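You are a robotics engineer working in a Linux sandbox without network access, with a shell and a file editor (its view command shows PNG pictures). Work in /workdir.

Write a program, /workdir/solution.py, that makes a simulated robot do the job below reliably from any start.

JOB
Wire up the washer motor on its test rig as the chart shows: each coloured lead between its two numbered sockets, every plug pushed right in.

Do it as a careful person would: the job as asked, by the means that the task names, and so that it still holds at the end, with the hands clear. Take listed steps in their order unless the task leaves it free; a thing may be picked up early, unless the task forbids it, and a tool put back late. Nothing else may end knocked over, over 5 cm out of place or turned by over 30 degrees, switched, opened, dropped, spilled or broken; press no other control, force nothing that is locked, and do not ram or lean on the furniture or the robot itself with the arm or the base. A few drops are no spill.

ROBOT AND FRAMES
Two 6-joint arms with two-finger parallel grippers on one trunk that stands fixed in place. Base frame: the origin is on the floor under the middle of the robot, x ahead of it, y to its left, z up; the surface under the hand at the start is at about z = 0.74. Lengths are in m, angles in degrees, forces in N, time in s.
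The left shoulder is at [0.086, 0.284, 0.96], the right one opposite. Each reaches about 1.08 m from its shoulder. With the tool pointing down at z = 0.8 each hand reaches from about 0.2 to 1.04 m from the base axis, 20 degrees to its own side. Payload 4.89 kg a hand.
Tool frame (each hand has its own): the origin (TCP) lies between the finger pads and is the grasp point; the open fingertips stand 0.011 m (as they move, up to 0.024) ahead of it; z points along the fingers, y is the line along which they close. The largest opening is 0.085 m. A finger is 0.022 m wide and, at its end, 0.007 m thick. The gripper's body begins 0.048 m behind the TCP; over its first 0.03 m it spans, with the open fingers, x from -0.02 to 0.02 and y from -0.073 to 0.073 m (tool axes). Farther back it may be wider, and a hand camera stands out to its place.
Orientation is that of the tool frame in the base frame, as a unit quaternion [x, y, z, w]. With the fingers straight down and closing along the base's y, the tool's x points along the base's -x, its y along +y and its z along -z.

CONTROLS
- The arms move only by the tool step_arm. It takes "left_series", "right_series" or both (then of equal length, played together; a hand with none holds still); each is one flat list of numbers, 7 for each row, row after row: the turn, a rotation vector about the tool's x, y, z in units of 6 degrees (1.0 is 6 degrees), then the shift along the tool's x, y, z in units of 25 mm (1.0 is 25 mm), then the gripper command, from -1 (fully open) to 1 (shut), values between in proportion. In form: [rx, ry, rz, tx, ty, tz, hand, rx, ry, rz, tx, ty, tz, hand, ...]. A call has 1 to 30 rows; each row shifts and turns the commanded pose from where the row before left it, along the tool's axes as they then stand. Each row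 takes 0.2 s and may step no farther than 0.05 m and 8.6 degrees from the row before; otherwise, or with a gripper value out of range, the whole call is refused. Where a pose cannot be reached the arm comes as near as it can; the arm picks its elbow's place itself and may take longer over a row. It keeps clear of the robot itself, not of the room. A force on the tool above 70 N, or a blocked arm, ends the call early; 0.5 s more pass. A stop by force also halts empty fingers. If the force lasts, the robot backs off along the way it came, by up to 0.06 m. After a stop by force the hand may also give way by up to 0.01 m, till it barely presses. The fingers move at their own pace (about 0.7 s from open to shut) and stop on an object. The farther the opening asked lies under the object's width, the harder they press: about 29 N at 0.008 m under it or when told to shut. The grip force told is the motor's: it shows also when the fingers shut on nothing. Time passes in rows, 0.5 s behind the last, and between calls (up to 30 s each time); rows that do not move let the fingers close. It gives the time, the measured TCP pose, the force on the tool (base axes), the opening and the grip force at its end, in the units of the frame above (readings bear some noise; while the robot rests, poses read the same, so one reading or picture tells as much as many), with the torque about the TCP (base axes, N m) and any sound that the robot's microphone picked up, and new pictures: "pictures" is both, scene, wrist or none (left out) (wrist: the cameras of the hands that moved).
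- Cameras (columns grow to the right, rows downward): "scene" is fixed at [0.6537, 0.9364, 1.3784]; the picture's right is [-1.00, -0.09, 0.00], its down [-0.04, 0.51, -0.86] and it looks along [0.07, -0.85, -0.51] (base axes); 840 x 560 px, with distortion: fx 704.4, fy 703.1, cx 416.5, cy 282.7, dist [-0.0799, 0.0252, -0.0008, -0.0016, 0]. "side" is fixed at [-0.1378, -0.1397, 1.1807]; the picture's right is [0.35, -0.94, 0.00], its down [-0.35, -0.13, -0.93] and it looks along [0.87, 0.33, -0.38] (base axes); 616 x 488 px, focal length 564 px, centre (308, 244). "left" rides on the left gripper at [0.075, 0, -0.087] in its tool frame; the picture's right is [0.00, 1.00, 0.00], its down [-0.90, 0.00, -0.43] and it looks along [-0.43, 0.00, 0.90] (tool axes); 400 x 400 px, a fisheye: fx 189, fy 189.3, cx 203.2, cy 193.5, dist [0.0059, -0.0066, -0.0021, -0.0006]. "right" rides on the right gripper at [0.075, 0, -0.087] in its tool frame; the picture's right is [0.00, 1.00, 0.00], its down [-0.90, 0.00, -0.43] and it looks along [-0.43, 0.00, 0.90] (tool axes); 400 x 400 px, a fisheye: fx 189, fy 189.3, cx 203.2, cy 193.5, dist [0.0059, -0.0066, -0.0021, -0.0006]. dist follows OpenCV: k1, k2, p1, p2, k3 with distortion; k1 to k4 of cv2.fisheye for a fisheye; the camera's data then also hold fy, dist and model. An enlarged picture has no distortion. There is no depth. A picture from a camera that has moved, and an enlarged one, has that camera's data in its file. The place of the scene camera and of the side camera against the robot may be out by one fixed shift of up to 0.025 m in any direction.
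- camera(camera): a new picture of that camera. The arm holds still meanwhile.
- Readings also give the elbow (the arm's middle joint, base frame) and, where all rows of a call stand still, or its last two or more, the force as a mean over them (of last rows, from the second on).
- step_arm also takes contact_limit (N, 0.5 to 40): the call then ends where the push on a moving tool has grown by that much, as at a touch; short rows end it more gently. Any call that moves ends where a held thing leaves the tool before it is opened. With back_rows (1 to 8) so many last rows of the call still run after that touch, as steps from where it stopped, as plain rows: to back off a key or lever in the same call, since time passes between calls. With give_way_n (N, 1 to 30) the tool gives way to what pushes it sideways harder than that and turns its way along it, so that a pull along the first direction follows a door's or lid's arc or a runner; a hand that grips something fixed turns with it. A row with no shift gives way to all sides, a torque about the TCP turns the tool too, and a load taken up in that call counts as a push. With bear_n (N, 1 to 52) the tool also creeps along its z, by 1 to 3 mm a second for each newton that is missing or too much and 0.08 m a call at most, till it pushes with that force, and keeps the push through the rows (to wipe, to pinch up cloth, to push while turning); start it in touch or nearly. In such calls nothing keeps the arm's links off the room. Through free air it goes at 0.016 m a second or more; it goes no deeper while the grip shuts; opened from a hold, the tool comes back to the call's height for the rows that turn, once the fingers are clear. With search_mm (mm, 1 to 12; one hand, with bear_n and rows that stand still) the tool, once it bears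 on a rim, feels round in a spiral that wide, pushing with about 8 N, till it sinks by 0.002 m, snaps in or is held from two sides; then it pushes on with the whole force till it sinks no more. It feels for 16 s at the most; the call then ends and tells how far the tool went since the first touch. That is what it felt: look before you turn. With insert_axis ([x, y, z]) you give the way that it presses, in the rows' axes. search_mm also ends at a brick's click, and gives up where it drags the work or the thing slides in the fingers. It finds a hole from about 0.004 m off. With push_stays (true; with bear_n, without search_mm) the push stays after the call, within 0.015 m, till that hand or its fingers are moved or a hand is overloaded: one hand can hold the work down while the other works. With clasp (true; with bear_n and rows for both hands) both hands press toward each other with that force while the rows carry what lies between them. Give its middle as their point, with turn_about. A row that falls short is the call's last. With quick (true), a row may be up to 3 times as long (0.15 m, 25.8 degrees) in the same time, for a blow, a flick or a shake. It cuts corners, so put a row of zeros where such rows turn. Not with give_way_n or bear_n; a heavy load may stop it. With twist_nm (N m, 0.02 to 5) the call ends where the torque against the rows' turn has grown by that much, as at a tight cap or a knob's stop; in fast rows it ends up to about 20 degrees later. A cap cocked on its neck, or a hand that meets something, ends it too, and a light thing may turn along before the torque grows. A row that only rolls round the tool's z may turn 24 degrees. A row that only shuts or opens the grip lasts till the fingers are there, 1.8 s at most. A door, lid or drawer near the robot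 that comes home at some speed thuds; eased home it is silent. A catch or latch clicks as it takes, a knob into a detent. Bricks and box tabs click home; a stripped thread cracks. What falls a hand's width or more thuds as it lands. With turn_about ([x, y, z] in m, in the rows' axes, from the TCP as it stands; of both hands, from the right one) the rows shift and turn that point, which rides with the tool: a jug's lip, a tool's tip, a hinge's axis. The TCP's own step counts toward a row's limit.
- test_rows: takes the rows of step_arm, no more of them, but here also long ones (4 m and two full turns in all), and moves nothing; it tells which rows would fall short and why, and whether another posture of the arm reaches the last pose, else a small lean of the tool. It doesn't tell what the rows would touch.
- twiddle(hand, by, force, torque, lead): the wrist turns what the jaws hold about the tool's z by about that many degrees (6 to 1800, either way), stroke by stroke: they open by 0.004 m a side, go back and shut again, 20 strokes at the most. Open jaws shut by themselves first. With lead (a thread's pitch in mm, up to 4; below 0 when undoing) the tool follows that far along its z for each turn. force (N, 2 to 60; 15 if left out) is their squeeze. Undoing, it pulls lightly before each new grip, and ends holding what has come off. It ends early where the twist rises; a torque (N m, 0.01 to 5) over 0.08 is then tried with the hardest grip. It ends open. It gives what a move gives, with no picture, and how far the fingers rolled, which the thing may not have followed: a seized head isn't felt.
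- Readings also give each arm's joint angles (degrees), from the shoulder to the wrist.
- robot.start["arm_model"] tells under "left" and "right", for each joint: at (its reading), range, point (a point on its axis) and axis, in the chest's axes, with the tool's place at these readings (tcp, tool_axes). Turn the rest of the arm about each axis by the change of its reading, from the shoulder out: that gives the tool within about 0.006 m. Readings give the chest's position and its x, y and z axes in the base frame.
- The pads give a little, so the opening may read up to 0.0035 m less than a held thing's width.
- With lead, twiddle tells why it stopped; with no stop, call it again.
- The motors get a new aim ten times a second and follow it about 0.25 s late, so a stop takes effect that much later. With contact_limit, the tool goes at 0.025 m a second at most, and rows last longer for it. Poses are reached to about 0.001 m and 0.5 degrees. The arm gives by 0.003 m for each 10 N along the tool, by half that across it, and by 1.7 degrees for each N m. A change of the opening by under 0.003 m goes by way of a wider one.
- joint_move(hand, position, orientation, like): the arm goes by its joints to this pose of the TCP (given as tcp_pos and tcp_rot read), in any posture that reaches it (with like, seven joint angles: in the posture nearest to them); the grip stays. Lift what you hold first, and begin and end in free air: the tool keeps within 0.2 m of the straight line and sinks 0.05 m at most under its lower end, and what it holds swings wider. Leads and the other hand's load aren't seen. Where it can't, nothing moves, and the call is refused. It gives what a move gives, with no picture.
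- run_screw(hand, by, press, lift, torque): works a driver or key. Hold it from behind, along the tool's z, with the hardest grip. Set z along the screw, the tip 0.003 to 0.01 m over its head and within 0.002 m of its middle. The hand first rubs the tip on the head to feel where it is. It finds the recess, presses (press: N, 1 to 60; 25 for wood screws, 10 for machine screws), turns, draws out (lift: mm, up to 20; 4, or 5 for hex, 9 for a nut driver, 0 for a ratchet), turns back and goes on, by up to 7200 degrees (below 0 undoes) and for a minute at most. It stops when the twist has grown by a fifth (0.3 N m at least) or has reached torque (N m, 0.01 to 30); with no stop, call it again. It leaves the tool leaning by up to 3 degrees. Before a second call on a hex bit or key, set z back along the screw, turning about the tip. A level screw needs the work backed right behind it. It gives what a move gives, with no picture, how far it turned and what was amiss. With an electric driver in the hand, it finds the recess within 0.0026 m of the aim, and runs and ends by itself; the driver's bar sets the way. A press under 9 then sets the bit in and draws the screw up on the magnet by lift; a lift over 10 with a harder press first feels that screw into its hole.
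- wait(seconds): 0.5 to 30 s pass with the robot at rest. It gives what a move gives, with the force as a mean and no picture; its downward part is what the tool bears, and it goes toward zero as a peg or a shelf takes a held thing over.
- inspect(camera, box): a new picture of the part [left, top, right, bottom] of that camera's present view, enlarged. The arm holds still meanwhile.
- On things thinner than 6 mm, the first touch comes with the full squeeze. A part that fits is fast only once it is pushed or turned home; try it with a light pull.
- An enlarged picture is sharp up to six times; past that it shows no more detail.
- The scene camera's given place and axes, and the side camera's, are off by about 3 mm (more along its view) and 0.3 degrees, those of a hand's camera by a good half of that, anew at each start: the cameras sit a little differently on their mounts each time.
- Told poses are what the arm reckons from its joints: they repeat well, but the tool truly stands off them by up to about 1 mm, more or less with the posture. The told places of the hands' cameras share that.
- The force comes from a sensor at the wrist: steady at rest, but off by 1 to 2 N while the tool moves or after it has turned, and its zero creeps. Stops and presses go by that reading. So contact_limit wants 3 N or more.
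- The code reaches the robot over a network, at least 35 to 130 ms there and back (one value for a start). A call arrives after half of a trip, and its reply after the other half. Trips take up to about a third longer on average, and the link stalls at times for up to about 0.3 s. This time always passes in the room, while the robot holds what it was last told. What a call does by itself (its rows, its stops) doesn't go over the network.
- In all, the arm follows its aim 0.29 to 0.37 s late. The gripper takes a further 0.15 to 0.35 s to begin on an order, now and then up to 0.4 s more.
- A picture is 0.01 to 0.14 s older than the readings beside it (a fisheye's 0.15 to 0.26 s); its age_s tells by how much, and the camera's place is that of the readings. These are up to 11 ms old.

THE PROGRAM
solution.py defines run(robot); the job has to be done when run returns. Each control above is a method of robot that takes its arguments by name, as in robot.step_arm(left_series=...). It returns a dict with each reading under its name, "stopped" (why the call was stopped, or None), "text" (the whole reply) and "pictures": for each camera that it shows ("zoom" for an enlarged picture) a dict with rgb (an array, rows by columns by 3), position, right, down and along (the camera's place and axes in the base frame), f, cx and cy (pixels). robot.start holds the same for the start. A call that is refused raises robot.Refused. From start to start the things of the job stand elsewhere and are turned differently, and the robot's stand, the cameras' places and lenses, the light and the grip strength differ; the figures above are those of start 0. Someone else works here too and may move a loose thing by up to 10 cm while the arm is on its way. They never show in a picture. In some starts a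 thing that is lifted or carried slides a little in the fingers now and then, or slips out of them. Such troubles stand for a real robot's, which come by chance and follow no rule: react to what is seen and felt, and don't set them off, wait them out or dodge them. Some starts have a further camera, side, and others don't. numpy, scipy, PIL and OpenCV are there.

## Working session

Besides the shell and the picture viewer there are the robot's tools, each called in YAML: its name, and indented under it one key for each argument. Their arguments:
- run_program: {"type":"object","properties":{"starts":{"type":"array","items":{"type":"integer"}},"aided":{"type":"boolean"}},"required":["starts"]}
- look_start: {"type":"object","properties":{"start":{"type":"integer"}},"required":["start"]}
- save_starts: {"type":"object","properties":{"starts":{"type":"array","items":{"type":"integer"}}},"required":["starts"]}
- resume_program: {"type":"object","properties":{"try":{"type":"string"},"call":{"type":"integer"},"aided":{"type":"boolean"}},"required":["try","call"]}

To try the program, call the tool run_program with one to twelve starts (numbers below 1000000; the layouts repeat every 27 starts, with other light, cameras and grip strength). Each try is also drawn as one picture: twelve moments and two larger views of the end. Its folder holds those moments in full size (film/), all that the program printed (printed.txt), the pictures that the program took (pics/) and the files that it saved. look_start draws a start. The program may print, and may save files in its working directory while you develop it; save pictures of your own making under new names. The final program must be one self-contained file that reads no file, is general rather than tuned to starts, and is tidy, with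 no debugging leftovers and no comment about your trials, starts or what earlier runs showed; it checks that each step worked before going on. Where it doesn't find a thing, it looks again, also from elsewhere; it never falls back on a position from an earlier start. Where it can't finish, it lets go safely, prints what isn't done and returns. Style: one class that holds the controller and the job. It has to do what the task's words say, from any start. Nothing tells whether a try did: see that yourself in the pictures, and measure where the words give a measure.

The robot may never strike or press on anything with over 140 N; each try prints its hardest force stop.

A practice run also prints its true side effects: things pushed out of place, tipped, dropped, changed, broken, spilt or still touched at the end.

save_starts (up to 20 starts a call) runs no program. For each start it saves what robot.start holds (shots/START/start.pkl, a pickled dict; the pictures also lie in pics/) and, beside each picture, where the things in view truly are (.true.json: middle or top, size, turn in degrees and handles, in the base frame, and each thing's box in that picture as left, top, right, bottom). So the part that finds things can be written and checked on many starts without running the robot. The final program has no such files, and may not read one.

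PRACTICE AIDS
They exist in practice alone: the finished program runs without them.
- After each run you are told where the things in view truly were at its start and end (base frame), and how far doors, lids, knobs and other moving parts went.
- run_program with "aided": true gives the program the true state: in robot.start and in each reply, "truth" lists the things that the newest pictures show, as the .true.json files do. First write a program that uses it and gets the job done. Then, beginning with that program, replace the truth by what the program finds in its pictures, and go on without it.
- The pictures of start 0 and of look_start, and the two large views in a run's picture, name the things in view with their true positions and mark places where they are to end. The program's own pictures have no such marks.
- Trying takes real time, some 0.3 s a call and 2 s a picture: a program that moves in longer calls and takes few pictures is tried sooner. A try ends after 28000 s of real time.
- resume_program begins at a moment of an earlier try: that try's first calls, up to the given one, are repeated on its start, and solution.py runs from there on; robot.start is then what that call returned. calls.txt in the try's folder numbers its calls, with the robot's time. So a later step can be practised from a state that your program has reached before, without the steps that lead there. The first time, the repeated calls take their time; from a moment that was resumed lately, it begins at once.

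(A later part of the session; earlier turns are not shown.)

View /workdir/v/s.png

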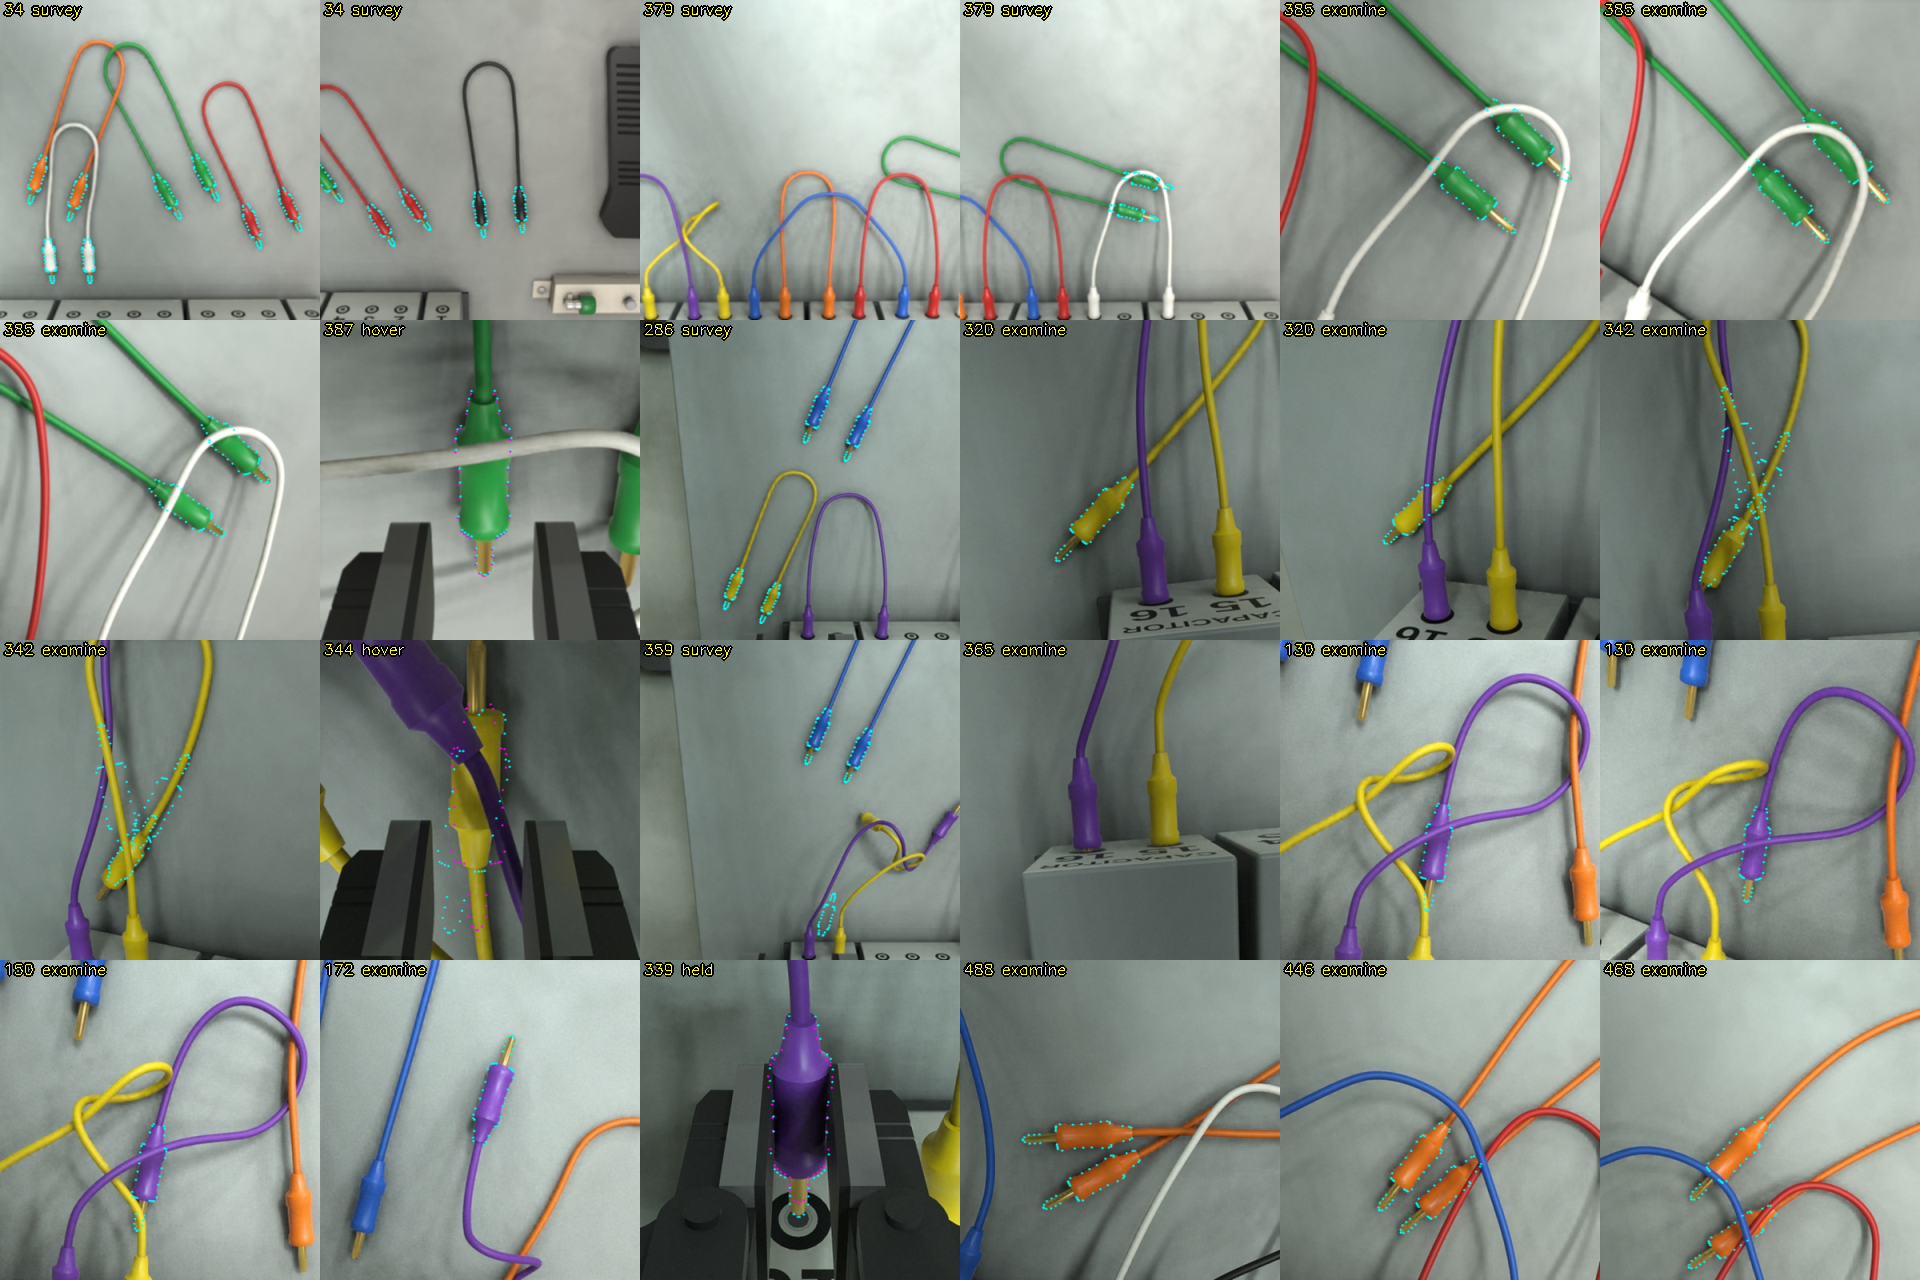

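```bash
cd /workdir && wc -l src/* && cat src/a_head.py && cat src/m_main.py
```

```text
  149 src/a_head.py
   87 src/b_rings.py
   28 src/c_arm.py
  172 src/d_plugs.py
  125 src/e_plan.py
  416 src/m_main.py
   83 src/old_stage1.txt
   32 src/z_dev.py
    2 src/z_run.py
 1094 total
"""Wires the washer motor's test rig: eight coloured leads, each between its two sockets.

The left arm does the work and sees with its own hand camera. Once the socket row is found, all
places are in the rig's frame: origin on the bench under socket 1, x into the panel, y to the
left, z up. Lengths are in m and angles in degrees.
"""
from collections import Counter, namedtuple
from contextlib import suppress
from itertools import combinations, product

import cv2
import numpy as np
from scipy.ndimage import percentile_filter
from scipy.optimize import least_squares
from scipy.spatial import cKDTree
from scipy.spatial.transform import Rotation

MM = 0.001
X, Y, Z = np.eye(3)

# The wiring chart.
CHART = {"green": (1, 2), "black": (3, 5), "white": (4, 6), "red": (7, 9),
         "blue": (8, 12), "orange": (10, 11), "yellow": (13, 15), "purple": (14, 16)}

# The rig: sockets 1 to 16, each inside a printed dark ring.
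BENCH_HEIGHT = 0.74
SOCKET_ROW = MM * np.array([0, 46, 78, 110, 156, 188, 220, 252,
                            298, 330, 376, 408, 440, 472, 518, 550])
SOCKET_HEIGHT = 40 * MM
SOCKETS = SOCKET_HEIGHT * Z - np.outer(SOCKET_ROW, Y)
RING_RADII = (4.7 * MM, 7.7 * MM)
# From each x on, the height that the hand stays above: socket boxes, motor, chart.
SKYLINE = ((-0.003, 0.095), (0.06, 0.17), (0.17, 0.30))
BENCH_X, BENCH_Y = (-0.30, 0.0), (-0.68, 0.15)

# A plug, measured along its axis from the barrel's front face.
PIN_LENGTH = 16 * MM
BODY_LENGTH = 35 * MM
PLUG_RADIUS = 5.5 * MM
# Points of its outline: station and radius in mm, and angle from the side toward the front.
BODY_OUTLINE = ((-0.4, 5.9, 60), (-0.4, 5.9, 50), (-0.4, 5.9, 40), (-0.4, 5.9, 30), (-2, 6, 0),
                (-8, 5.4, 0), (-12, 5.4, 0), (-16, 5.4, 0), (-21, 6, 0), (-24, 6, 0),
                (-25, 6, -20), (-25, 6, -35), (-31, 3.4, 0), (-34, 2.95, 0), (-35, 2.8, -30))
PIN_OUTLINE = ((8, 2, 0), (10.5, 2, 0), (13, 2, 0), (15, 1.55, 45), (15.8, 1.1, 80))
HUES = {"red": 1, "orange": 21, "brass": 41, "yellow": 52, "green": 133, "blue": 222, "purple": 268}
PAINTS = (*CHART, "brass")

# The hand, in the tool's frame.
MAX_OPENING = 85 * MM
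PICK_OPENING = 18 * MM
GRIP_WIDTHS = (10 * MM, 12.4 * MM)
FINGER_END = 24 * MM
FINGER_HALF_WIDTH = 11 * MM
FINGER_THICKNESS = 7 * MM
FINGERTIPS = np.array([(x * FINGER_HALF_WIDTH, y * 14 * MM, FINGER_END) for x in (-1, 1) for y in (-1, 1)])
SIGHT = np.array([-0.22, 0.0, 0.975])
HAND_HULL = MM * np.array([(x, side * y, z) for side in (-1, 0, 1) for x, y, z in (
    (-14, 30, -10), (14, 30, -10), (-20, 45, -25), (20, 45, -25), (-20, 65, -60), (20, 65, -60),
    (-40, 55, -85), (-45, 45, -160), (-60, 60, -300), (95, 20, -65))])
JOINT_MARGINS = np.array([6, 6, 0, 20, 6, 6, 4])

# Heights of the hand: above all leads, and with a whole lead hanging from it.
TRAVEL_HEIGHT = 0.11
HOIST_HEIGHT = 0.36
SEATING_FORCE = 14
SEATED_GAP = 1.2 * MM
MAX_STEPS = 70

Pose = namedtuple("Pose", "pos rot")
View = namedtuple("View", "rgb pose f centre masks contrasts")
Plug = namedtuple("Plug", "colour face axis score")
Grasp = namedtuple("Grasp", "cost clutter pose opening pull")


# ---------------------------------------------------------------- geometry

def unit(v):
    return v / np.linalg.norm(v, axis=-1, keepdims=True)


def turn(rotvec):
    """The rotation matrix of a rotation vector in degrees."""
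    return Rotation.from_rotvec(rotvec, degrees=True).as_matrix()


def turn_between(rot0, rot1):
    """The rotation vector, in the axes of rot0, that turns rot0 into rot1."""
    return Rotation.from_matrix(rot0.T @ rot1).as_rotvec(degrees=True)


def chain(outer, inner):
    return Pose(outer.pos + outer.rot @ inner.pos, outer.rot @ inner.rot)


def invert(pose):
    return Pose(-pose.rot.T @ pose.pos, pose.rot.T)


def carry(pose, points):
    return points @ pose.rot.T + pose.pos


def carry_plug(pose, plug):
    return plug._replace(face=carry(pose, plug.face), axis=pose.rot @ plug.axis)


def middle_of(plug):
    return plug.face - 14 * MM * plug.axis


def distance(a, b):
    return np.linalg.norm(a - b, axis=-1)


def heading_of(v):
    return np.degrees(np.arctan2(v[1], v[0]))


def hand_rot(heading, tilt, roll=0.0):
    """Fingers down and leaning forward by tilt, the camera behind them facing the heading."""
    return turn(heading * Z) @ turn(roll * X) @ turn((180 - tilt) * Y)


def project(view, points):
    local = (points - view.pose.pos) @ view.pose.rot
    return view.centre + view.f * local[..., :2] / np.maximum(local[..., 2:], MM)


def rays(view, pixels):
    flat = (pixels - view.centre) / view.f
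    return flat @ view.pose.rot[:, :2].T + view.pose.rot[:, 2]


def on_plane(view, pixels, axis, level):
    """Where the pixels' rays meet the plane on which coordinate `axis` equals `level`."""
    ray = rays(view, pixels)
    return view.pose.pos + ray * (level - view.pose.pos[axis]) / ray[..., axis:axis + 1]


def sample(image, pixels):
    """The image's values on a two-dimensional array of pixels; zero outside of it."""
    return cv2.remap(image, pixels.astype(np.float32), None, cv2.INTER_LINEAR)


def peak_offset(before, at, after):
    """How far the top of the parabola through three samples lies from the middle one."""
    return 0.5 * (after - before) / np.maximum(2 * at - before - after, 1e-9)


# ---------------------------------------------------------------- the job

class Setback(Exception):
    """A step did not work out."""


class MotorWiring:
    def __init__(self, robot):
        self.robot = robot
        self.state = dict(robot.start)
        self.rig = Pose(BENCH_HEIGHT * Z, np.eye(3))
        self.aim = {hand: self.reading(hand) for hand in ("left", "right")}
        self.lens = robot.start["pictures"]["left"]
        axes = Rotation.from_matrix([self.lens[way] for way in ("right", "down", "along")])
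        self.camera = chain(invert(self.aim["left"]), Pose(self.lens["position"], axes.as_matrix().T))
        self.arm = robot.start["arm_model"]["left"]
        self.chest = Pose(np.array(self.state["chest position"]), np.transpose(self.state["chest axes"]))
        self.opening = PICK_OPENING
        self.snapped = False
        self.held = None
        self.spots = {}
        self.seated = set()
        self.doubted = set()
        self.tried = []
        self.tugs = Counter()

    # ------------------------------------------------------------ moving

    def reading(self, hand):
        return Pose(np.array(self.state[f"{hand}_tcp_pos"]),
                    Rotation.from_quat(self.state[f"{hand}_tcp_rot"]).as_matrix())

    def tool(self):
        return chain(invert(self.rig), self.reading("left"))

    def force(self):
        return self.state["left_wrist_force"] @ self.rig.rot

    def outward(self, point):
        """The heading from the left arm's base to the point."""
        base = carry(chain(invert(self.rig), self.chest), np.array(self.arm["point"][0]))
        return heading_of(point - base)

    def can_reach(self, pose):
        goal = chain(invert(self.chest), chain(self.rig, pose))
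        return hand_is_clear(pose) and solve_arm(self.arm, goal) is not None

    def play(self, poses, hand="left", step=0.048, **options):
        """Moves along straight lines through the poses and settles; False if stopped on the way."""
        grip = 1 - 2 * self.opening / MAX_OPENING
        rows = []
        for pose in poses:
            start, goal = self.aim[hand], chain(self.rig, pose)
            shift, twist = goal.pos - start.pos, turn_between(start.rot, goal.rot)
            count = int(max(np.linalg.norm(shift) / step, np.linalg.norm(twist) / 8.4) + 0.9999)
            for k in range(count):
                rot = start.rot @ turn(twist * k / count)
                rows.append([*twist / count / 6, *rot.T @ shift / count / 0.025, grip])
            self.aim[hand] = goal
        rows += [[0] * 6 + [grip]] * 3
        for first in range(0, len(rows), 30):
            series = {f"{hand}_series": np.ravel(rows[first:first + 30]).tolist()}
            self.state.update(self.robot.step_arm(**series, **options))
            self.snapped |= "heard: snap" in self.state["text"]
            heard(self.state)  #DEV
            if self.state["stopped"]:
                self.aim[hand] = self.reading(hand)
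                return False
        return True

    def move(self, *poses, hand="left", **options):
        """Goes through free air, makes sure that the hand has arrived and keeps the aim true."""
        for path in (poses, poses[-1:], poses[-1:]):
            if not self.play(path, hand, **options):
                raise Setback(self.state["stopped"])
            aim, now = self.aim[hand], self.reading(hand)
            shift, twist = now.pos - aim.pos, turn_between(aim.rot, now.rot)
            if np.linalg.norm(shift) < 3.5 * MM and np.linalg.norm(twist) < 1.2:
                self.aim[hand] = Pose(aim.pos + 0.3 * shift, aim.rot @ turn(0.3 * twist))
                return
            say("off aim", shift / MM, twist, poses[-1].pos / MM, self.force(), self.state["left_joint angles"])  #DEV
            self.aim[hand] = now
        raise Setback("the arm falls short of its aim")

    def shifted(self, shift):
        """The pose that the hand aims at, shifted."""
        aim = chain(invert(self.rig), self.aim["left"])
        return Pose(aim.pos + shift, aim.rot)

    def route(self, goal):
        """A way to the goal above the leads, on which the wrist stays within its range."""
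        path = [Pose(pose.pos + max(0, TRAVEL_HEIGHT - pose.pos[2]) * Z, pose.rot)
                for pose in (self.shifted(0), goal)]
        if np.linalg.norm(turn_between(path[0].rot, goal.rot)) > 110:
            midway = (path[0].pos + path[1].pos) / 2
            path.insert(1, Pose(midway, hand_rot(self.outward(midway), 20)))
        return path + [goal]

    def grip(self, opening):
        self.opening = opening
        self.play([])

    def expect_plug(self):
        if not GRIP_WIDTHS[0] < self.state["left_width"] < GRIP_WIDTHS[1]:
            raise Setback("the fingers do not hold the plug by its barrel")

    def let_go(self):
        """Opens the fingers and draws them out of whatever lies about them."""
        self.held = None
        if self.opening == 0:
            self.grip(self.state["left_width"] + 7 * MM)
        aim = self.shifted(0)
        if aim.pos[2] < TRAVEL_HEIGHT - 0.01:
            back = -0.02 * aim.rot[:, 2]
            self.move(self.shifted(back), self.shifted(back * (X + Y) + (TRAVEL_HEIGHT - aim.pos[2]) * Z), step=0.015)
        self.opening = PICK_OPENING

    # ------------------------------------------------------------ looking

    def look(self, point, radius):
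        """An enlarged picture of what lies about the point, from where the hand is."""
        pose = chain(self.tool(), self.camera)
        local = carry(invert(pose), point)
        off_axis = np.arctan2(np.hypot(*local[:2]), local[2])
        middle = [self.lens["cx"], self.lens["cy"]] + self.lens["f"] * off_axis * unit(local[:2])
        half = max(33, round(self.lens["f"] * np.arctan(radius / np.linalg.norm(local))))
        box = np.r_[middle.round() - half, middle.round() + half].clip(0, 399).astype(int)
        shot = self.robot.inspect(camera="left", box=box.tolist())["pictures"]["zoom"]
        return make_view(np.array(shot["rgb"]), pose, shot["f"], np.array([shot["cx"], shot["cy"]]), local[2])

    def look_from(self, point, radius, away, heading, tilt, roll=0):
        """Looks at the point from this far away, leaning the hand more if the reach wants it."""
        for lean, farther in product(range(0, 41, 8), (0, 0.04, 0.08)):
            rot = hand_rot(heading, tilt + lean, roll)
            pose = Pose(point - rot @ ((away + farther) * SIGHT + self.camera.pos), rot)
            if pose.pos[2] > TRAVEL_HEIGHT - 0.02 and self.can_reach(pose):
                self.move(*self.route(pose))
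                return self.look(point, radius)
        raise Setback("the camera cannot be brought to look there")

    def find_rig(self):
        for eye, heading in product(np.array([(0.5, 0.2, 0.36), (0.42, 0.25, 0.32), (0.5, 0.0, 0.36)]), (-45, 0, 45)):
            rot, places = hand_rot(heading, 30), []
            self.move(Pose(eye - rot @ self.camera.pos, rot))
            for aside in (-0.33, 0.33):
                view = self.look(eye + rot @ (SIGHT + aside * Y), 0.38)
                places += ring_candidates(view)
                note("find", view)  #DEV
            found = match_socket_row(places, eye)
            if found:
                self.rig = chain(self.rig, found)
                return
        raise Setback("the row of sockets was not found")

    def calibrate(self):
        """Measures the rig's pose and the camera's mount on the sockets, from many sides."""
        stands = ((0, 25, 0), (-30, 35, 0), (0, 40, 0), (30, 25, 0), (0, 35, -25), (-35, 25, 0),
                  (0, 15, 0), (35, 40, 0), (0, 35, 25), (-30, 40, 0), (20, 25, 0))
        views = [self.look_from(point, 0.06, 0.2, *stand)
                 for point, stand in zip(np.linspace(SOCKETS[0], SOCKETS[-1], len(stands)), stands)]
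        rig, mount, seen, miss = adjust(views)
        note("cal", views)  #DEV
        say("calibrated", rig.pos / MM, mount.pos / MM, len(seen), miss / MM)  #DEV
        if len(seen) < len(SOCKETS) - 1 or miss > 0.3 * MM:
            raise Setback("the sockets could not be measured")
        self.rig, self.camera = chain(self.rig, rig), chain(self.camera, mount)
        note("rig", self.rig)  #DEV

    def free_sockets(self, colour):
        return [socket for socket in lead_sockets(colour) if socket not in self.seated]

    def is_loose(self, view, plug):
        """Whether a find lies on the bench, whole within its view, and is none of the seated plugs."""
        ends = project(view, plug.face + np.outer([PIN_LENGTH, -BODY_LENGTH], plug.axis))
        seated = SOCKETS[[s for s in lead_sockets(plug.colour) if s in self.seated]] - 14 * MM * X
        place = middle_of(plug)
        return (ends.min() > 0 and ends.max() < len(view.rgb) and BENCH_Y[0] - 0.03 < place[1] < BENCH_Y[1] + 0.03
                and np.all(distance(on_plane(view, project(view, seated), 2, place[2]), place) > 12 * MM))

    def tries_at(self, plug):
        return sum(other.colour == plug.colour and distance(middle_of(other), middle_of(plug)) < 15 * MM
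                   for other in self.tried)

    def survey(self):
        """The loose plugs on the whole bench."""
        row = sorted((0.04, -0.16, -0.36, -0.56), reverse=bool(self.tool().pos[1] > -0.26))
        views = [self.look_from(np.array([-0.14, y, 0]), 0.15, 0.47, 0, 0) for y in row]
        self.spots = {colour: painted_spots(views, colour) for colour in CHART}
        loose = []
        for colour in filter(self.free_sockets, CHART):
            finds = [plug for view in views for plug in find_plugs(view, colour) if self.is_loose(view, plug)]
            plugs = []
            for plug in sorted(finds, key=lambda plug: 0.1 * self.tries_at(plug) - plug.score):
                if all(distance(middle_of(plug), middle_of(other)) > 10 * MM for other in plugs):
                    plugs.append(plug)
            loose += plugs[:len(self.free_sockets(colour))]
        note("survey", views, loose)  #DEV
        return loose

    def examine(self, plug):
        """Looks at a plug from three sides; gives its pose in space and what lies about it."""
        point = plug.face - 0.03 * plug.axis
        views = [self.look_from(point, 0.07, 0.26, self.outward(point), tilt, roll)
                 for tilt, roll in ((8, -25), (-10, 0), (8, 25))]
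        views.insert(0, views.pop(1))
        finds = [locate_plug(views, find) for find in find_plugs(views[0], plug.colour) if self.is_loose(views[0], find)]
        note("examine", views, finds)  #DEV
        finds = [find for find in finds if find.score > 0.5]
        if not finds:
            raise Setback("the plug is not where it was seen")
        found = min(finds, key=lambda find: distance(middle_of(find), middle_of(plug)) / 0.1 - find.score)
        return found, carve(views, found.face - 0.03 * found.axis, 0.06)

    def measure_held(self):
        """Finds how the plug sits in the fingers now."""
        self.expect_plug()
        tool = self.tool()
        expected = carry_plug(tool, self.held)
        view = self.look(middle_of(expected), 0.03)
        plug = fit_plug([view], expected, (3 * MM, 0.7 * MM, 3 * MM), (0.7, 6), pull=0.003)
        note("held", view, expected, plug)  #DEV
        say("  held", (plug.face - expected.face) / MM, np.degrees(plug.axis - expected.axis), f"{plug.score:.2f} w {self.state['left_width']}")  #DEV
        if plug.score < 0.45:
            raise Setback("the plug is not seen in the fingers")
        self.held = carry_plug(invert(tool), plug)

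    # ------------------------------------------------------------ handling plugs

    def choose_grasp(self, plug, filled):
        """The best grasp within reach. Tries that failed make the other kinds more welcome."""
        tries = max(0, self.tries_at(plug) - 1)
        tug_cost = 0.7 + 0.7 * self.tugs[plug.colour] - 0.4 * tries
        random = np.random.default_rng(len(self.tried))
        for grasp in sorted(plan_grasps(plug, filled, self.seated), key=lambda grasp: (
                grasp.cost + tug_cost * (grasp.pull is not None) + 0.15 * tries * random.random())):
            if self.can_reach(grasp.pose):
                say("  plug", plug.face / MM, f"head {heading_of(plug.axis):.0f} pitch {np.degrees(np.arcsin(plug.axis[2])):.0f} score {plug.score:.2f} cost {grasp.cost:.2f} clutter {grasp.clutter:.2f} open {grasp.opening / MM:.0f} in hand {carry_plug(invert(grasp.pose), plug).face / MM} tilt {np.degrees(np.arccos(-grasp.pose.rot[2, 2])):.0f}", "" if grasp.pull is None else f"TUG {grasp.pull / MM}")  #DEV
                return grasp
        raise Setback("the hand cannot get at the plug")

    def pinch(self, plug, pose, opening):
        """Comes down to the pose, if the plug still lies there, and shuts the fingers."""
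        self.opening = opening
        self.move(*self.route(Pose(pose.pos - 0.04 * pose.rot[:, 2], pose.rot)))
        view = self.look(middle_of(plug), 0.035)
        seen = fit_plug([view], plug, (MM, MM, 0.1 * MM), (2, 0.1), pull=0.003, pin=False)
        note("hover", view, plug, seen)  #DEV
        hidden = carry(invert(pose), plug.face)[0] < -BODY_LENGTH
        if not hidden and (seen.score < 0.4 or distance(middle_of(seen), middle_of(plug)) > 2.5 * MM):
            raise Setback("the plug has moved")
        rest = self.force()  #DEV
        self.play([pose], step=5 * MM, contact_limit=8)
        say("  hover", (seen.face - plug.face) / MM, f"{seen.score:.2f} down", (self.tool().pos - pose.pos) / MM, self.force() - rest)  #DEV
        if distance(self.tool().pos, pose.pos) > 3.5 * MM:
            raise Setback("something is in the fingers' way")
        self.grip(0)
        say("  shut", self.state["left_width"], self.force() - rest)  #DEV
        if self.state["left_width"] < MM:
            raise Setback("the fingers closed on nothing")

    def take(self, plug, pose, opening):
        self.pinch(plug, pose, opening)
        held = carry_plug(invert(self.tool()), plug)
        self.held = held._replace(face=held.face * (X + Z), axis=unit(held.axis * (X + Z)))

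    def tug(self, plug, grasp):
        """Draws a plug into the open by its cable."""
        self.tugs[plug.colour] += 1
        self.pinch(plug, grasp.pose, grasp.opening)
        self.play([self.shifted(3 * MM * Z)])
        self.play([self.shifted(grasp.pull)], step=5 * MM, contact_limit=6)

    def hoist(self, spot):
        """Lifts the whole lead by the held plug and lays its other plug down on the spot."""
        def above(place, height):
            return Pose(place * (X + Y) + height * Z, hand_rot(0, 40))

        start = np.clip(self.tool().pos, [-0.19, -1, 0], [-0.12, 1, 1])
        self.move(*self.route(above(start, HOIST_HEIGHT)), step=0.025)
        self.expect_plug()
        self.move(above(spot + 0.025 * X, HOIST_HEIGHT), step=0.02)
        self.move(above(spot + 0.025 * X, TRAVEL_HEIGHT + 0.03), step=0.02)

    def offer(self, socket, gap):
        """The tool's pose with the held plug on the socket's axis, its barrel this far out."""
        for roll in (0, 10, -10, 20, -20, 30, -30):
            pose = placing_pose(self.held, SOCKETS[socket], roll)
            if self.can_reach(pose) and carry(pose, FINGERTIPS)[:, 0].max() < -0.5 * MM:
                return Pose(pose.pos - gap * X, pose.rot)
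        raise Setback("the plug sits badly in the fingers")

    def standing_out(self):
        """How far the held plug's barrel is from the panel."""
        return -carry(self.tool(), self.held.face)[0]

    def push_home(self, socket, rest):
        """Pushes the held plug on until it bears; True if it is right in then."""
        way = self.standing_out() + 4 * MM
        for _ in range(5):
            self.play([self.shifted(way * X)], step=3 * MM, contact_limit=25)
            say("  push", carry(self.tool(), self.held.face) / MM - SOCKETS[socket] / MM, self.force() - rest, self.snapped)  #DEV
            if (rest - self.force())[0] > SEATING_FORCE:
                break
            way = 1.5 * MM
        self.play([self.shifted((self.tool().pos - self.shifted(0).pos) * X)])
        if self.snapped:
            return True
        gap = socket_gap(self.look(SOCKETS[socket] - 0.015 * X, 0.03), socket)
        return gap is not None and gap < SEATED_GAP

    def insert(self, socket):
        """Puts the held plug into the socket; if that fails, the plug is drawn clear of it."""
        self.move(*self.route(self.offer(socket, PIN_LENGTH + 9 * MM)), step=0.02)
        for _ in range(3):
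            self.measure_held()
            self.move(self.offer(socket, PIN_LENGTH + 3 * MM), step=5 * MM)
            rest, self.snapped = self.force(), False
            self.doubted.add(socket)
            self.play([self.offer(socket, PIN_LENGTH - 4.5 * MM)], step=2.5 * MM, contact_limit=12)
            say("  enter", carry(self.tool(), self.held.face) / MM - SOCKETS[socket] / MM, self.force() - rest)  #DEV
            entered = (rest - self.force())[0] < 6 and not self.state["stopped"]
            if not entered:
                note("enter", self.look(SOCKETS[socket] - 0.015 * X, 0.02))  #DEV
                on_rim = self.standing_out()
                self.play([], bear_n=12, search_mm=5, insert_axis=self.held.axis.tolist())
                entered = self.standing_out() < on_rim - 1.5 * MM
            if entered and self.push_home(socket, rest):
                self.seated.add(socket)
                self.doubted.discard(socket)
                return
            self.play([self.shifted((self.standing_out() - PIN_LENGTH - 9 * MM) * X)], step=4 * MM)
        raise Setback("the plug does not go into its socket")

    def set_down(self):
        """Lays what the fingers hold on a free part of the bench, to be taken afresh."""
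        sockets = lead_sockets(self.held.colour)
        anchor = next((socket for socket in sockets if socket in self.seated), None)
        spot = landing_spot(self.spots, self.held.colour, sockets[0] if anchor is None else anchor)
        heading = 0 if anchor is None else 60 * np.sign(spot[1] - SOCKETS[anchor, 1])
        pose = pinching_pose(spot + (PLUG_RADIUS + 2 * MM) * Z, turn(heading * Z)[:, 0], 15, 0)
        self.held = None
        self.move(*self.route(Pose(pose.pos + 0.04 * Z, pose.rot)), step=0.02)
        self.play([pose], step=5 * MM, contact_limit=4)

    def free_hand(self):
        if self.held and self.state["left_width"] > MM:
            self.set_down()
        self.let_go()

    # ------------------------------------------------------------ the whole job

    def choose_step(self, loose):
        """The loose plug to go in next, and its socket. A lead that is begun is finished first."""
        def cost(step):
            plug, socket = step
            begun = len(self.free_sockets(plug.colour)) == 1
            return 1.5 * self.tries_at(plug) + (-4 if begun else step_cost(plug, socket, loose, self.spots))

        if not loose:
            raise Setback("no loose plug is in sight")
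        return min(((plug, socket) for plug in loose for socket in self.free_sockets(plug.colour)), key=cost)

    def wire_next(self):
        loose = self.survey()
        plug, socket = self.choose_step(loose)
        say(f"STEP {plug.colour} -> {socket + 1}", plug.face / MM, f"score {plug.score:.2f} cost {step_cost(plug, socket, loose, self.spots):.2f} loose {len(loose)}+{len(self.seated)} t {self.state['time']}")  #DEV
        twin, first = twin_of(plug, loose), len(self.free_sockets(plug.colour)) == 2
        self.tried.append(plug)
        plug, filled = self.examine(plug)
        grasp = self.choose_grasp(plug, filled)
        if first and self.tries_at(plug) == 1 and (grasp.pull is not None or grasp.clutter > 0.5):
            raise Setback("the plug is hemmed in, so another is tried first")
        if grasp.pull is not None:
            return self.tug(plug, grasp)
        self.take(plug, grasp.pose, grasp.opening)
        self.move(self.shifted(0.012 * Z), step=6 * MM)
        self.expect_plug()
        self.offer(socket, 0)
        if first and (not twin or self.tries_at(twin) or needs_hoist(twin, socket, self.spots)):
            say("  hoist", landing_spot(self.spots, plug.colour, socket) / MM)  #DEV
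            self.hoist(landing_spot(self.spots, plug.colour, socket))
        self.insert(socket)

    def check_sockets(self, sockets):
        """Looks whether these sockets have their plugs right in, and pushes home those that stand out."""
        gaps, middle = {}, np.full(3, np.inf)
        for socket in sorted(sockets):
            if distance(SOCKETS[socket], middle) > 0.055:
                middle = SOCKETS[socket] - [0.015, 0.045, 0]
                view = self.look_from(middle, 0.065, 0.22, 0, 0)
                note("check", view)  #DEV
            gaps[socket] = socket_gap(view, socket)
        self.doubted.clear()
        self.seated = self.seated - set(gaps) | {socket for socket, gap in gaps.items() if gap is not None}
        return all(gap is not None and gap < SEATED_GAP for gap in gaps.values())

    def run(self):
        self.move(Pose(np.array([0.36, -0.5, 0.32]), hand_rot(0, 0)), hand="right")
        self.find_rig()
        self.calibrate()
        for _ in range(30):
            try:
                self.free_hand()
                if self.doubted:
                    self.check_sockets(self.doubted)
                elif len(self.seated) < len(SOCKETS):
                    self.wire_next()
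                else:
                    say("RESULT", self.check_sockets(self.seated))
                    break
            except Setback as setback:
                say("  SETBACK", setback)  #DEV
        self.free_hand()
        self.survey()
```

```bash
cd /workdir && cat src/e_plan.py && cat src/z_dev.py src/z_run.py build.py
```

```text
# ---------------------------------------------------------------- planning

def seated_shapes(sockets):
    """Points on the surfaces of the plugs that sit in these sockets."""
    shape = MM * np.array(list(product(range(-2, -28, -4), (-6, 0, 6), (0, 5))))
    return (SOCKETS[list(sockets), None] + shape).reshape(-1, 3)


def hand_is_clear(pose):
    """Whether the hand, apart from its fingertips, keeps off the bench and the rig."""
    x, _, z = carry(pose, HAND_HULL).T
    return z.min() > 0.02 and all(np.all((x < edge) | (z > height)) for edge, height in SKYLINE)


def finger_gaps(pose, opening, points):
    """How far the points lie from the fingertips' way, from the fingers' sloping backs, and from
    the gap between the fingers."""
    x, y, z = carry(invert(pose), points).T
    up, out = FINGER_END - z, abs(y) - opening / 2
    off = np.maximum(abs(x) - FINGER_HALF_WIDTH, -up)
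    outside = np.maximum(off, -out)
    return (np.maximum(outside, out - FINGER_THICKNESS),
            np.maximum(outside, out - FINGER_THICKNESS - 0.35 * up), np.maximum(off, out))


def fingers_fit(pose, opening, fixed):
    """Whether the hand keeps off the rig and off the seated plugs."""
    return (carry(pose, FINGERTIPS)[:, 0].max() < -3 * MM and hand_is_clear(pose)
            and np.all(np.min(finger_gaps(pose, opening, fixed), axis=0) > 0))


def pinching_pose(place, axis, tilt, roll):
    """The tool's pose with the fingertips on both sides of a place, just off the bench at least."""
    rot = hand_rot(heading_of(axis), np.degrees(np.arcsin(axis[2])) + tilt, roll)
    depth = 5 * MM - FINGER_HALF_WIDTH * abs(np.sin(np.radians(tilt)))
    pos = place - (FINGER_END - depth) * rot[:, 2]
    return Pose(pos + max(0, 0.3 * MM - carry(Pose(pos, rot), FINGERTIPS)[:, 2].min()) * Z, rot)


def plan_grasps(plug, filled, seated):
    """Ways to take a plug by its barrel, and ways to pull it by its cable to where the fingers were."""
    others = np.vstack([filled[paint] for paint in CHART if paint != plug.colour])
    own, fixed = filled[plug.colour], seated_shapes(seated)
    sites = [(length, plug.face - length * plug.axis, plug.axis) for length in MM * np.array([15, 18, 21])]
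    sites += [(length, place, unit(axis * (X + Y))) for length, place, axis in trace_cable(plug, own)
              if length > BODY_LENGTH + FINGER_HALF_WIDTH]
    for length, place, axis in sites:
        pull = -(length - 12 * MM) * axis if length > BODY_LENGTH else None
        beside = np.vstack([others, own[abs((own - place) @ unit(np.cross(Z, axis))) > 7.5 * MM]])
        beside = beside[distance(beside[:, :2], place[:2]) < 0.04]
        for tilt, roll, opening in product((-20, -10, 0, 5, 10, 15, 20, 25, 30), (0, -6, 6),
                                           (PICK_OPENING, 15.5 * MM) if pull is None else (11 * MM,)):
            pose = pinching_pose(place, axis, tilt, roll)
            if pull is None:
                cost = ((abs(tilt - 15) + max(0, 10 - tilt)) / 20 + (length - 15 * MM) / (20 * MM)
                        + (PICK_OPENING - opening) / (15 * MM))
            elif fingers_fit(Pose(pose.pos + pull, pose.rot), opening, fixed):
                cost = abs(tilt) / 40 + length / 0.4
            else:
                continue
            if fingers_fit(pose, opening, fixed):
                hits = ramp(np.transpose(finger_gaps(pose, opening, beside)), 1.5 * MM, -1.5 * MM)
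                clutter = np.max(hits * [1, 0.1, 1], axis=1).sum() / 40
                yield Grasp(cost + clutter + abs(roll) / 8, clutter, pose, opening, pull)


def placing_pose(held, face, roll):
    """The tool's pose that puts the held plug at this place, square to the panel."""
    side = unit(Y - held.axis[1] * held.axis)
    rot = turn(roll * X) @ np.array([held.axis, side, np.cross(held.axis, side)])
    return Pose(face - rot @ held.face, rot)


def cover(sockets, places):
    """How badly a lead in these sockets would hang over each of the places, from 0 to 1."""
    row = SOCKETS[list(sockets), 1]
    aside = np.maximum(row.min() - places[..., 1], places[..., 1] - row.max())
    return ramp(aside, 0.05, 0.025) * ramp(places[..., 0], -0.19, -0.05)


def lead_sockets(colour):
    return [number - 1 for number in CHART[colour]]


def room(spots, colour, places):
    """How far the places lie from every lead but the one of this colour."""
    return cKDTree(np.vstack([spots[other] for other in CHART if other != colour])).query(places)[0]


def twin_of(plug, loose):
    return next((other for other in loose if other.colour == plug.colour and other is not plug), None)


def step_cost(plug, socket, loose, spots):
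    """How unwelcome it is to begin a lead by putting this loose plug into this socket."""
    sockets, twin = lead_sockets(plug.colour), twin_of(plug, loose)
    cost = plug.face[0] + ramp(room(spots, plug.colour, middle_of(plug)), 20 * MM, 5 * MM) + ramp(plug.score, 0.75, 0.5)
    for other in loose:
        if other.colour != plug.colour:
            rests_on_it = distance(spots[plug.colour], middle_of(other)).min() < 12 * MM
            cost += cover(sockets, middle_of(other)) + 0.4 * rests_on_it
    if twin:
        on_left = (plug.face - twin.face) @ np.cross(Z, plug.axis + twin.axis) > 0
        cost += 0.5 * (on_left != (socket == sockets[0])) + 0.3 * needs_hoist(twin, socket, spots)
    return cost


def needs_hoist(twin, socket, spots):
    """Whether the other plug of a lead would be dragged, or is hard to get at where it lies."""
    place = middle_of(twin)
    return (distance(place, SOCKETS[socket]) > 0.19 or cover([socket], place) > 0.2
            or room(spots, twin.colour, place) < 18 * MM)


def landing_spot(spots, colour, socket):
    """A free place for a plug whose lead has its other end in the socket."""
    side = 1 if socket == lead_sockets(colour)[1] else -1
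    places = np.array([(x, SOCKETS[socket, 1] + side * y, 0) for x in np.arange(-0.205, -0.12, 0.01)
                       for y in np.arange(0, 0.16, 0.01) if np.hypot(x, y) < 0.215])
    places = places[(places[:, 1] > BENCH_Y[0] + 0.08) & (places[:, 1] < BENCH_Y[1] - 0.1)]
    wanted = SOCKETS[socket] * Y + [-0.19, side * 0.06, 0]
    worth = np.minimum(room(spots, colour, places), 0.05) - 0.04 * cover([socket], places)
    return places[np.argmax(worth - 0.1 * distance(places, wanted))]


import time as _time
LOG, CALLS, SPENT = [], [0], {}
def plain(o):
    if isinstance(o, View): o = o._replace(rgb=cv2.imencode('.png', o.rgb)[1], masks=None, contrasts=None)
    if isinstance(o, tuple) and hasattr(o, '_fields'): return {'_t': type(o).__name__, **{k: plain(v) for k, v in zip(o._fields, o)}}
    if isinstance(o, (tuple, list)): return [plain(v) for v in o]
    return o
def note(tag, *things): LOG.append([tag, CALLS[0], *plain(things)])
def say(*a): print(f'[{CALLS[0]}]', *a)
def heard(state):
    extra = [l for l in state['text'].splitlines() if not l.startswith(('left', 'right', 'time', 'chest', 'stops so far', 'heard: snap'))]
    if extra: say('   text:', ' | '.join(extra)[:300])
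class Counting:
    def __init__(self, robot): self._r = robot; self.start = robot.start; self.Refused = robot.Refused
    def __getattr__(self, name):
        def call(**kw):
            CALLS[0] += 1
            t = _time.time(); r = getattr(self._r, name)(**kw); SPENT[name] = SPENT.get(name, 0) + _time.time() - t
            return r
        return call
def run(robot):
    import pickle, traceback
    np.set_printoptions(precision=1, suppress=True, linewidth=200)
    t0, c0 = _time.time(), _time.process_time()
    try:
        MotorWiring(Counting(robot)).run()
    except Exception:
        print('CRASH', traceback.format_exc())
    finally:
        print('REAL', _time.time() - t0, 'CPU', _time.process_time() - c0, SPENT, _time.strftime('%X'))
        pickle.dump(LOG, open('log.pkl', 'wb'))
        print(' ' * 3000)
def run(robot):
    MotorWiring(robot).run()
#!/usr/bin/env python3
import sys,glob
final='final' in sys.argv
parts=[p for p in sorted(glob.glob('/workdir/src/[a-y]_*.py'))]+['/workdir/src/z_run.py' if final else '/workdir/src/z_dev.py']
s=''.join(open(p).read() for p in parts)
if final: s=''.join(l for l in s.splitlines(True) if '#DEV' not in l)
open('/workdir/solution.py','w').write(s);compile(s,'s','exec');print(len(s.splitlines()),'lines')
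```

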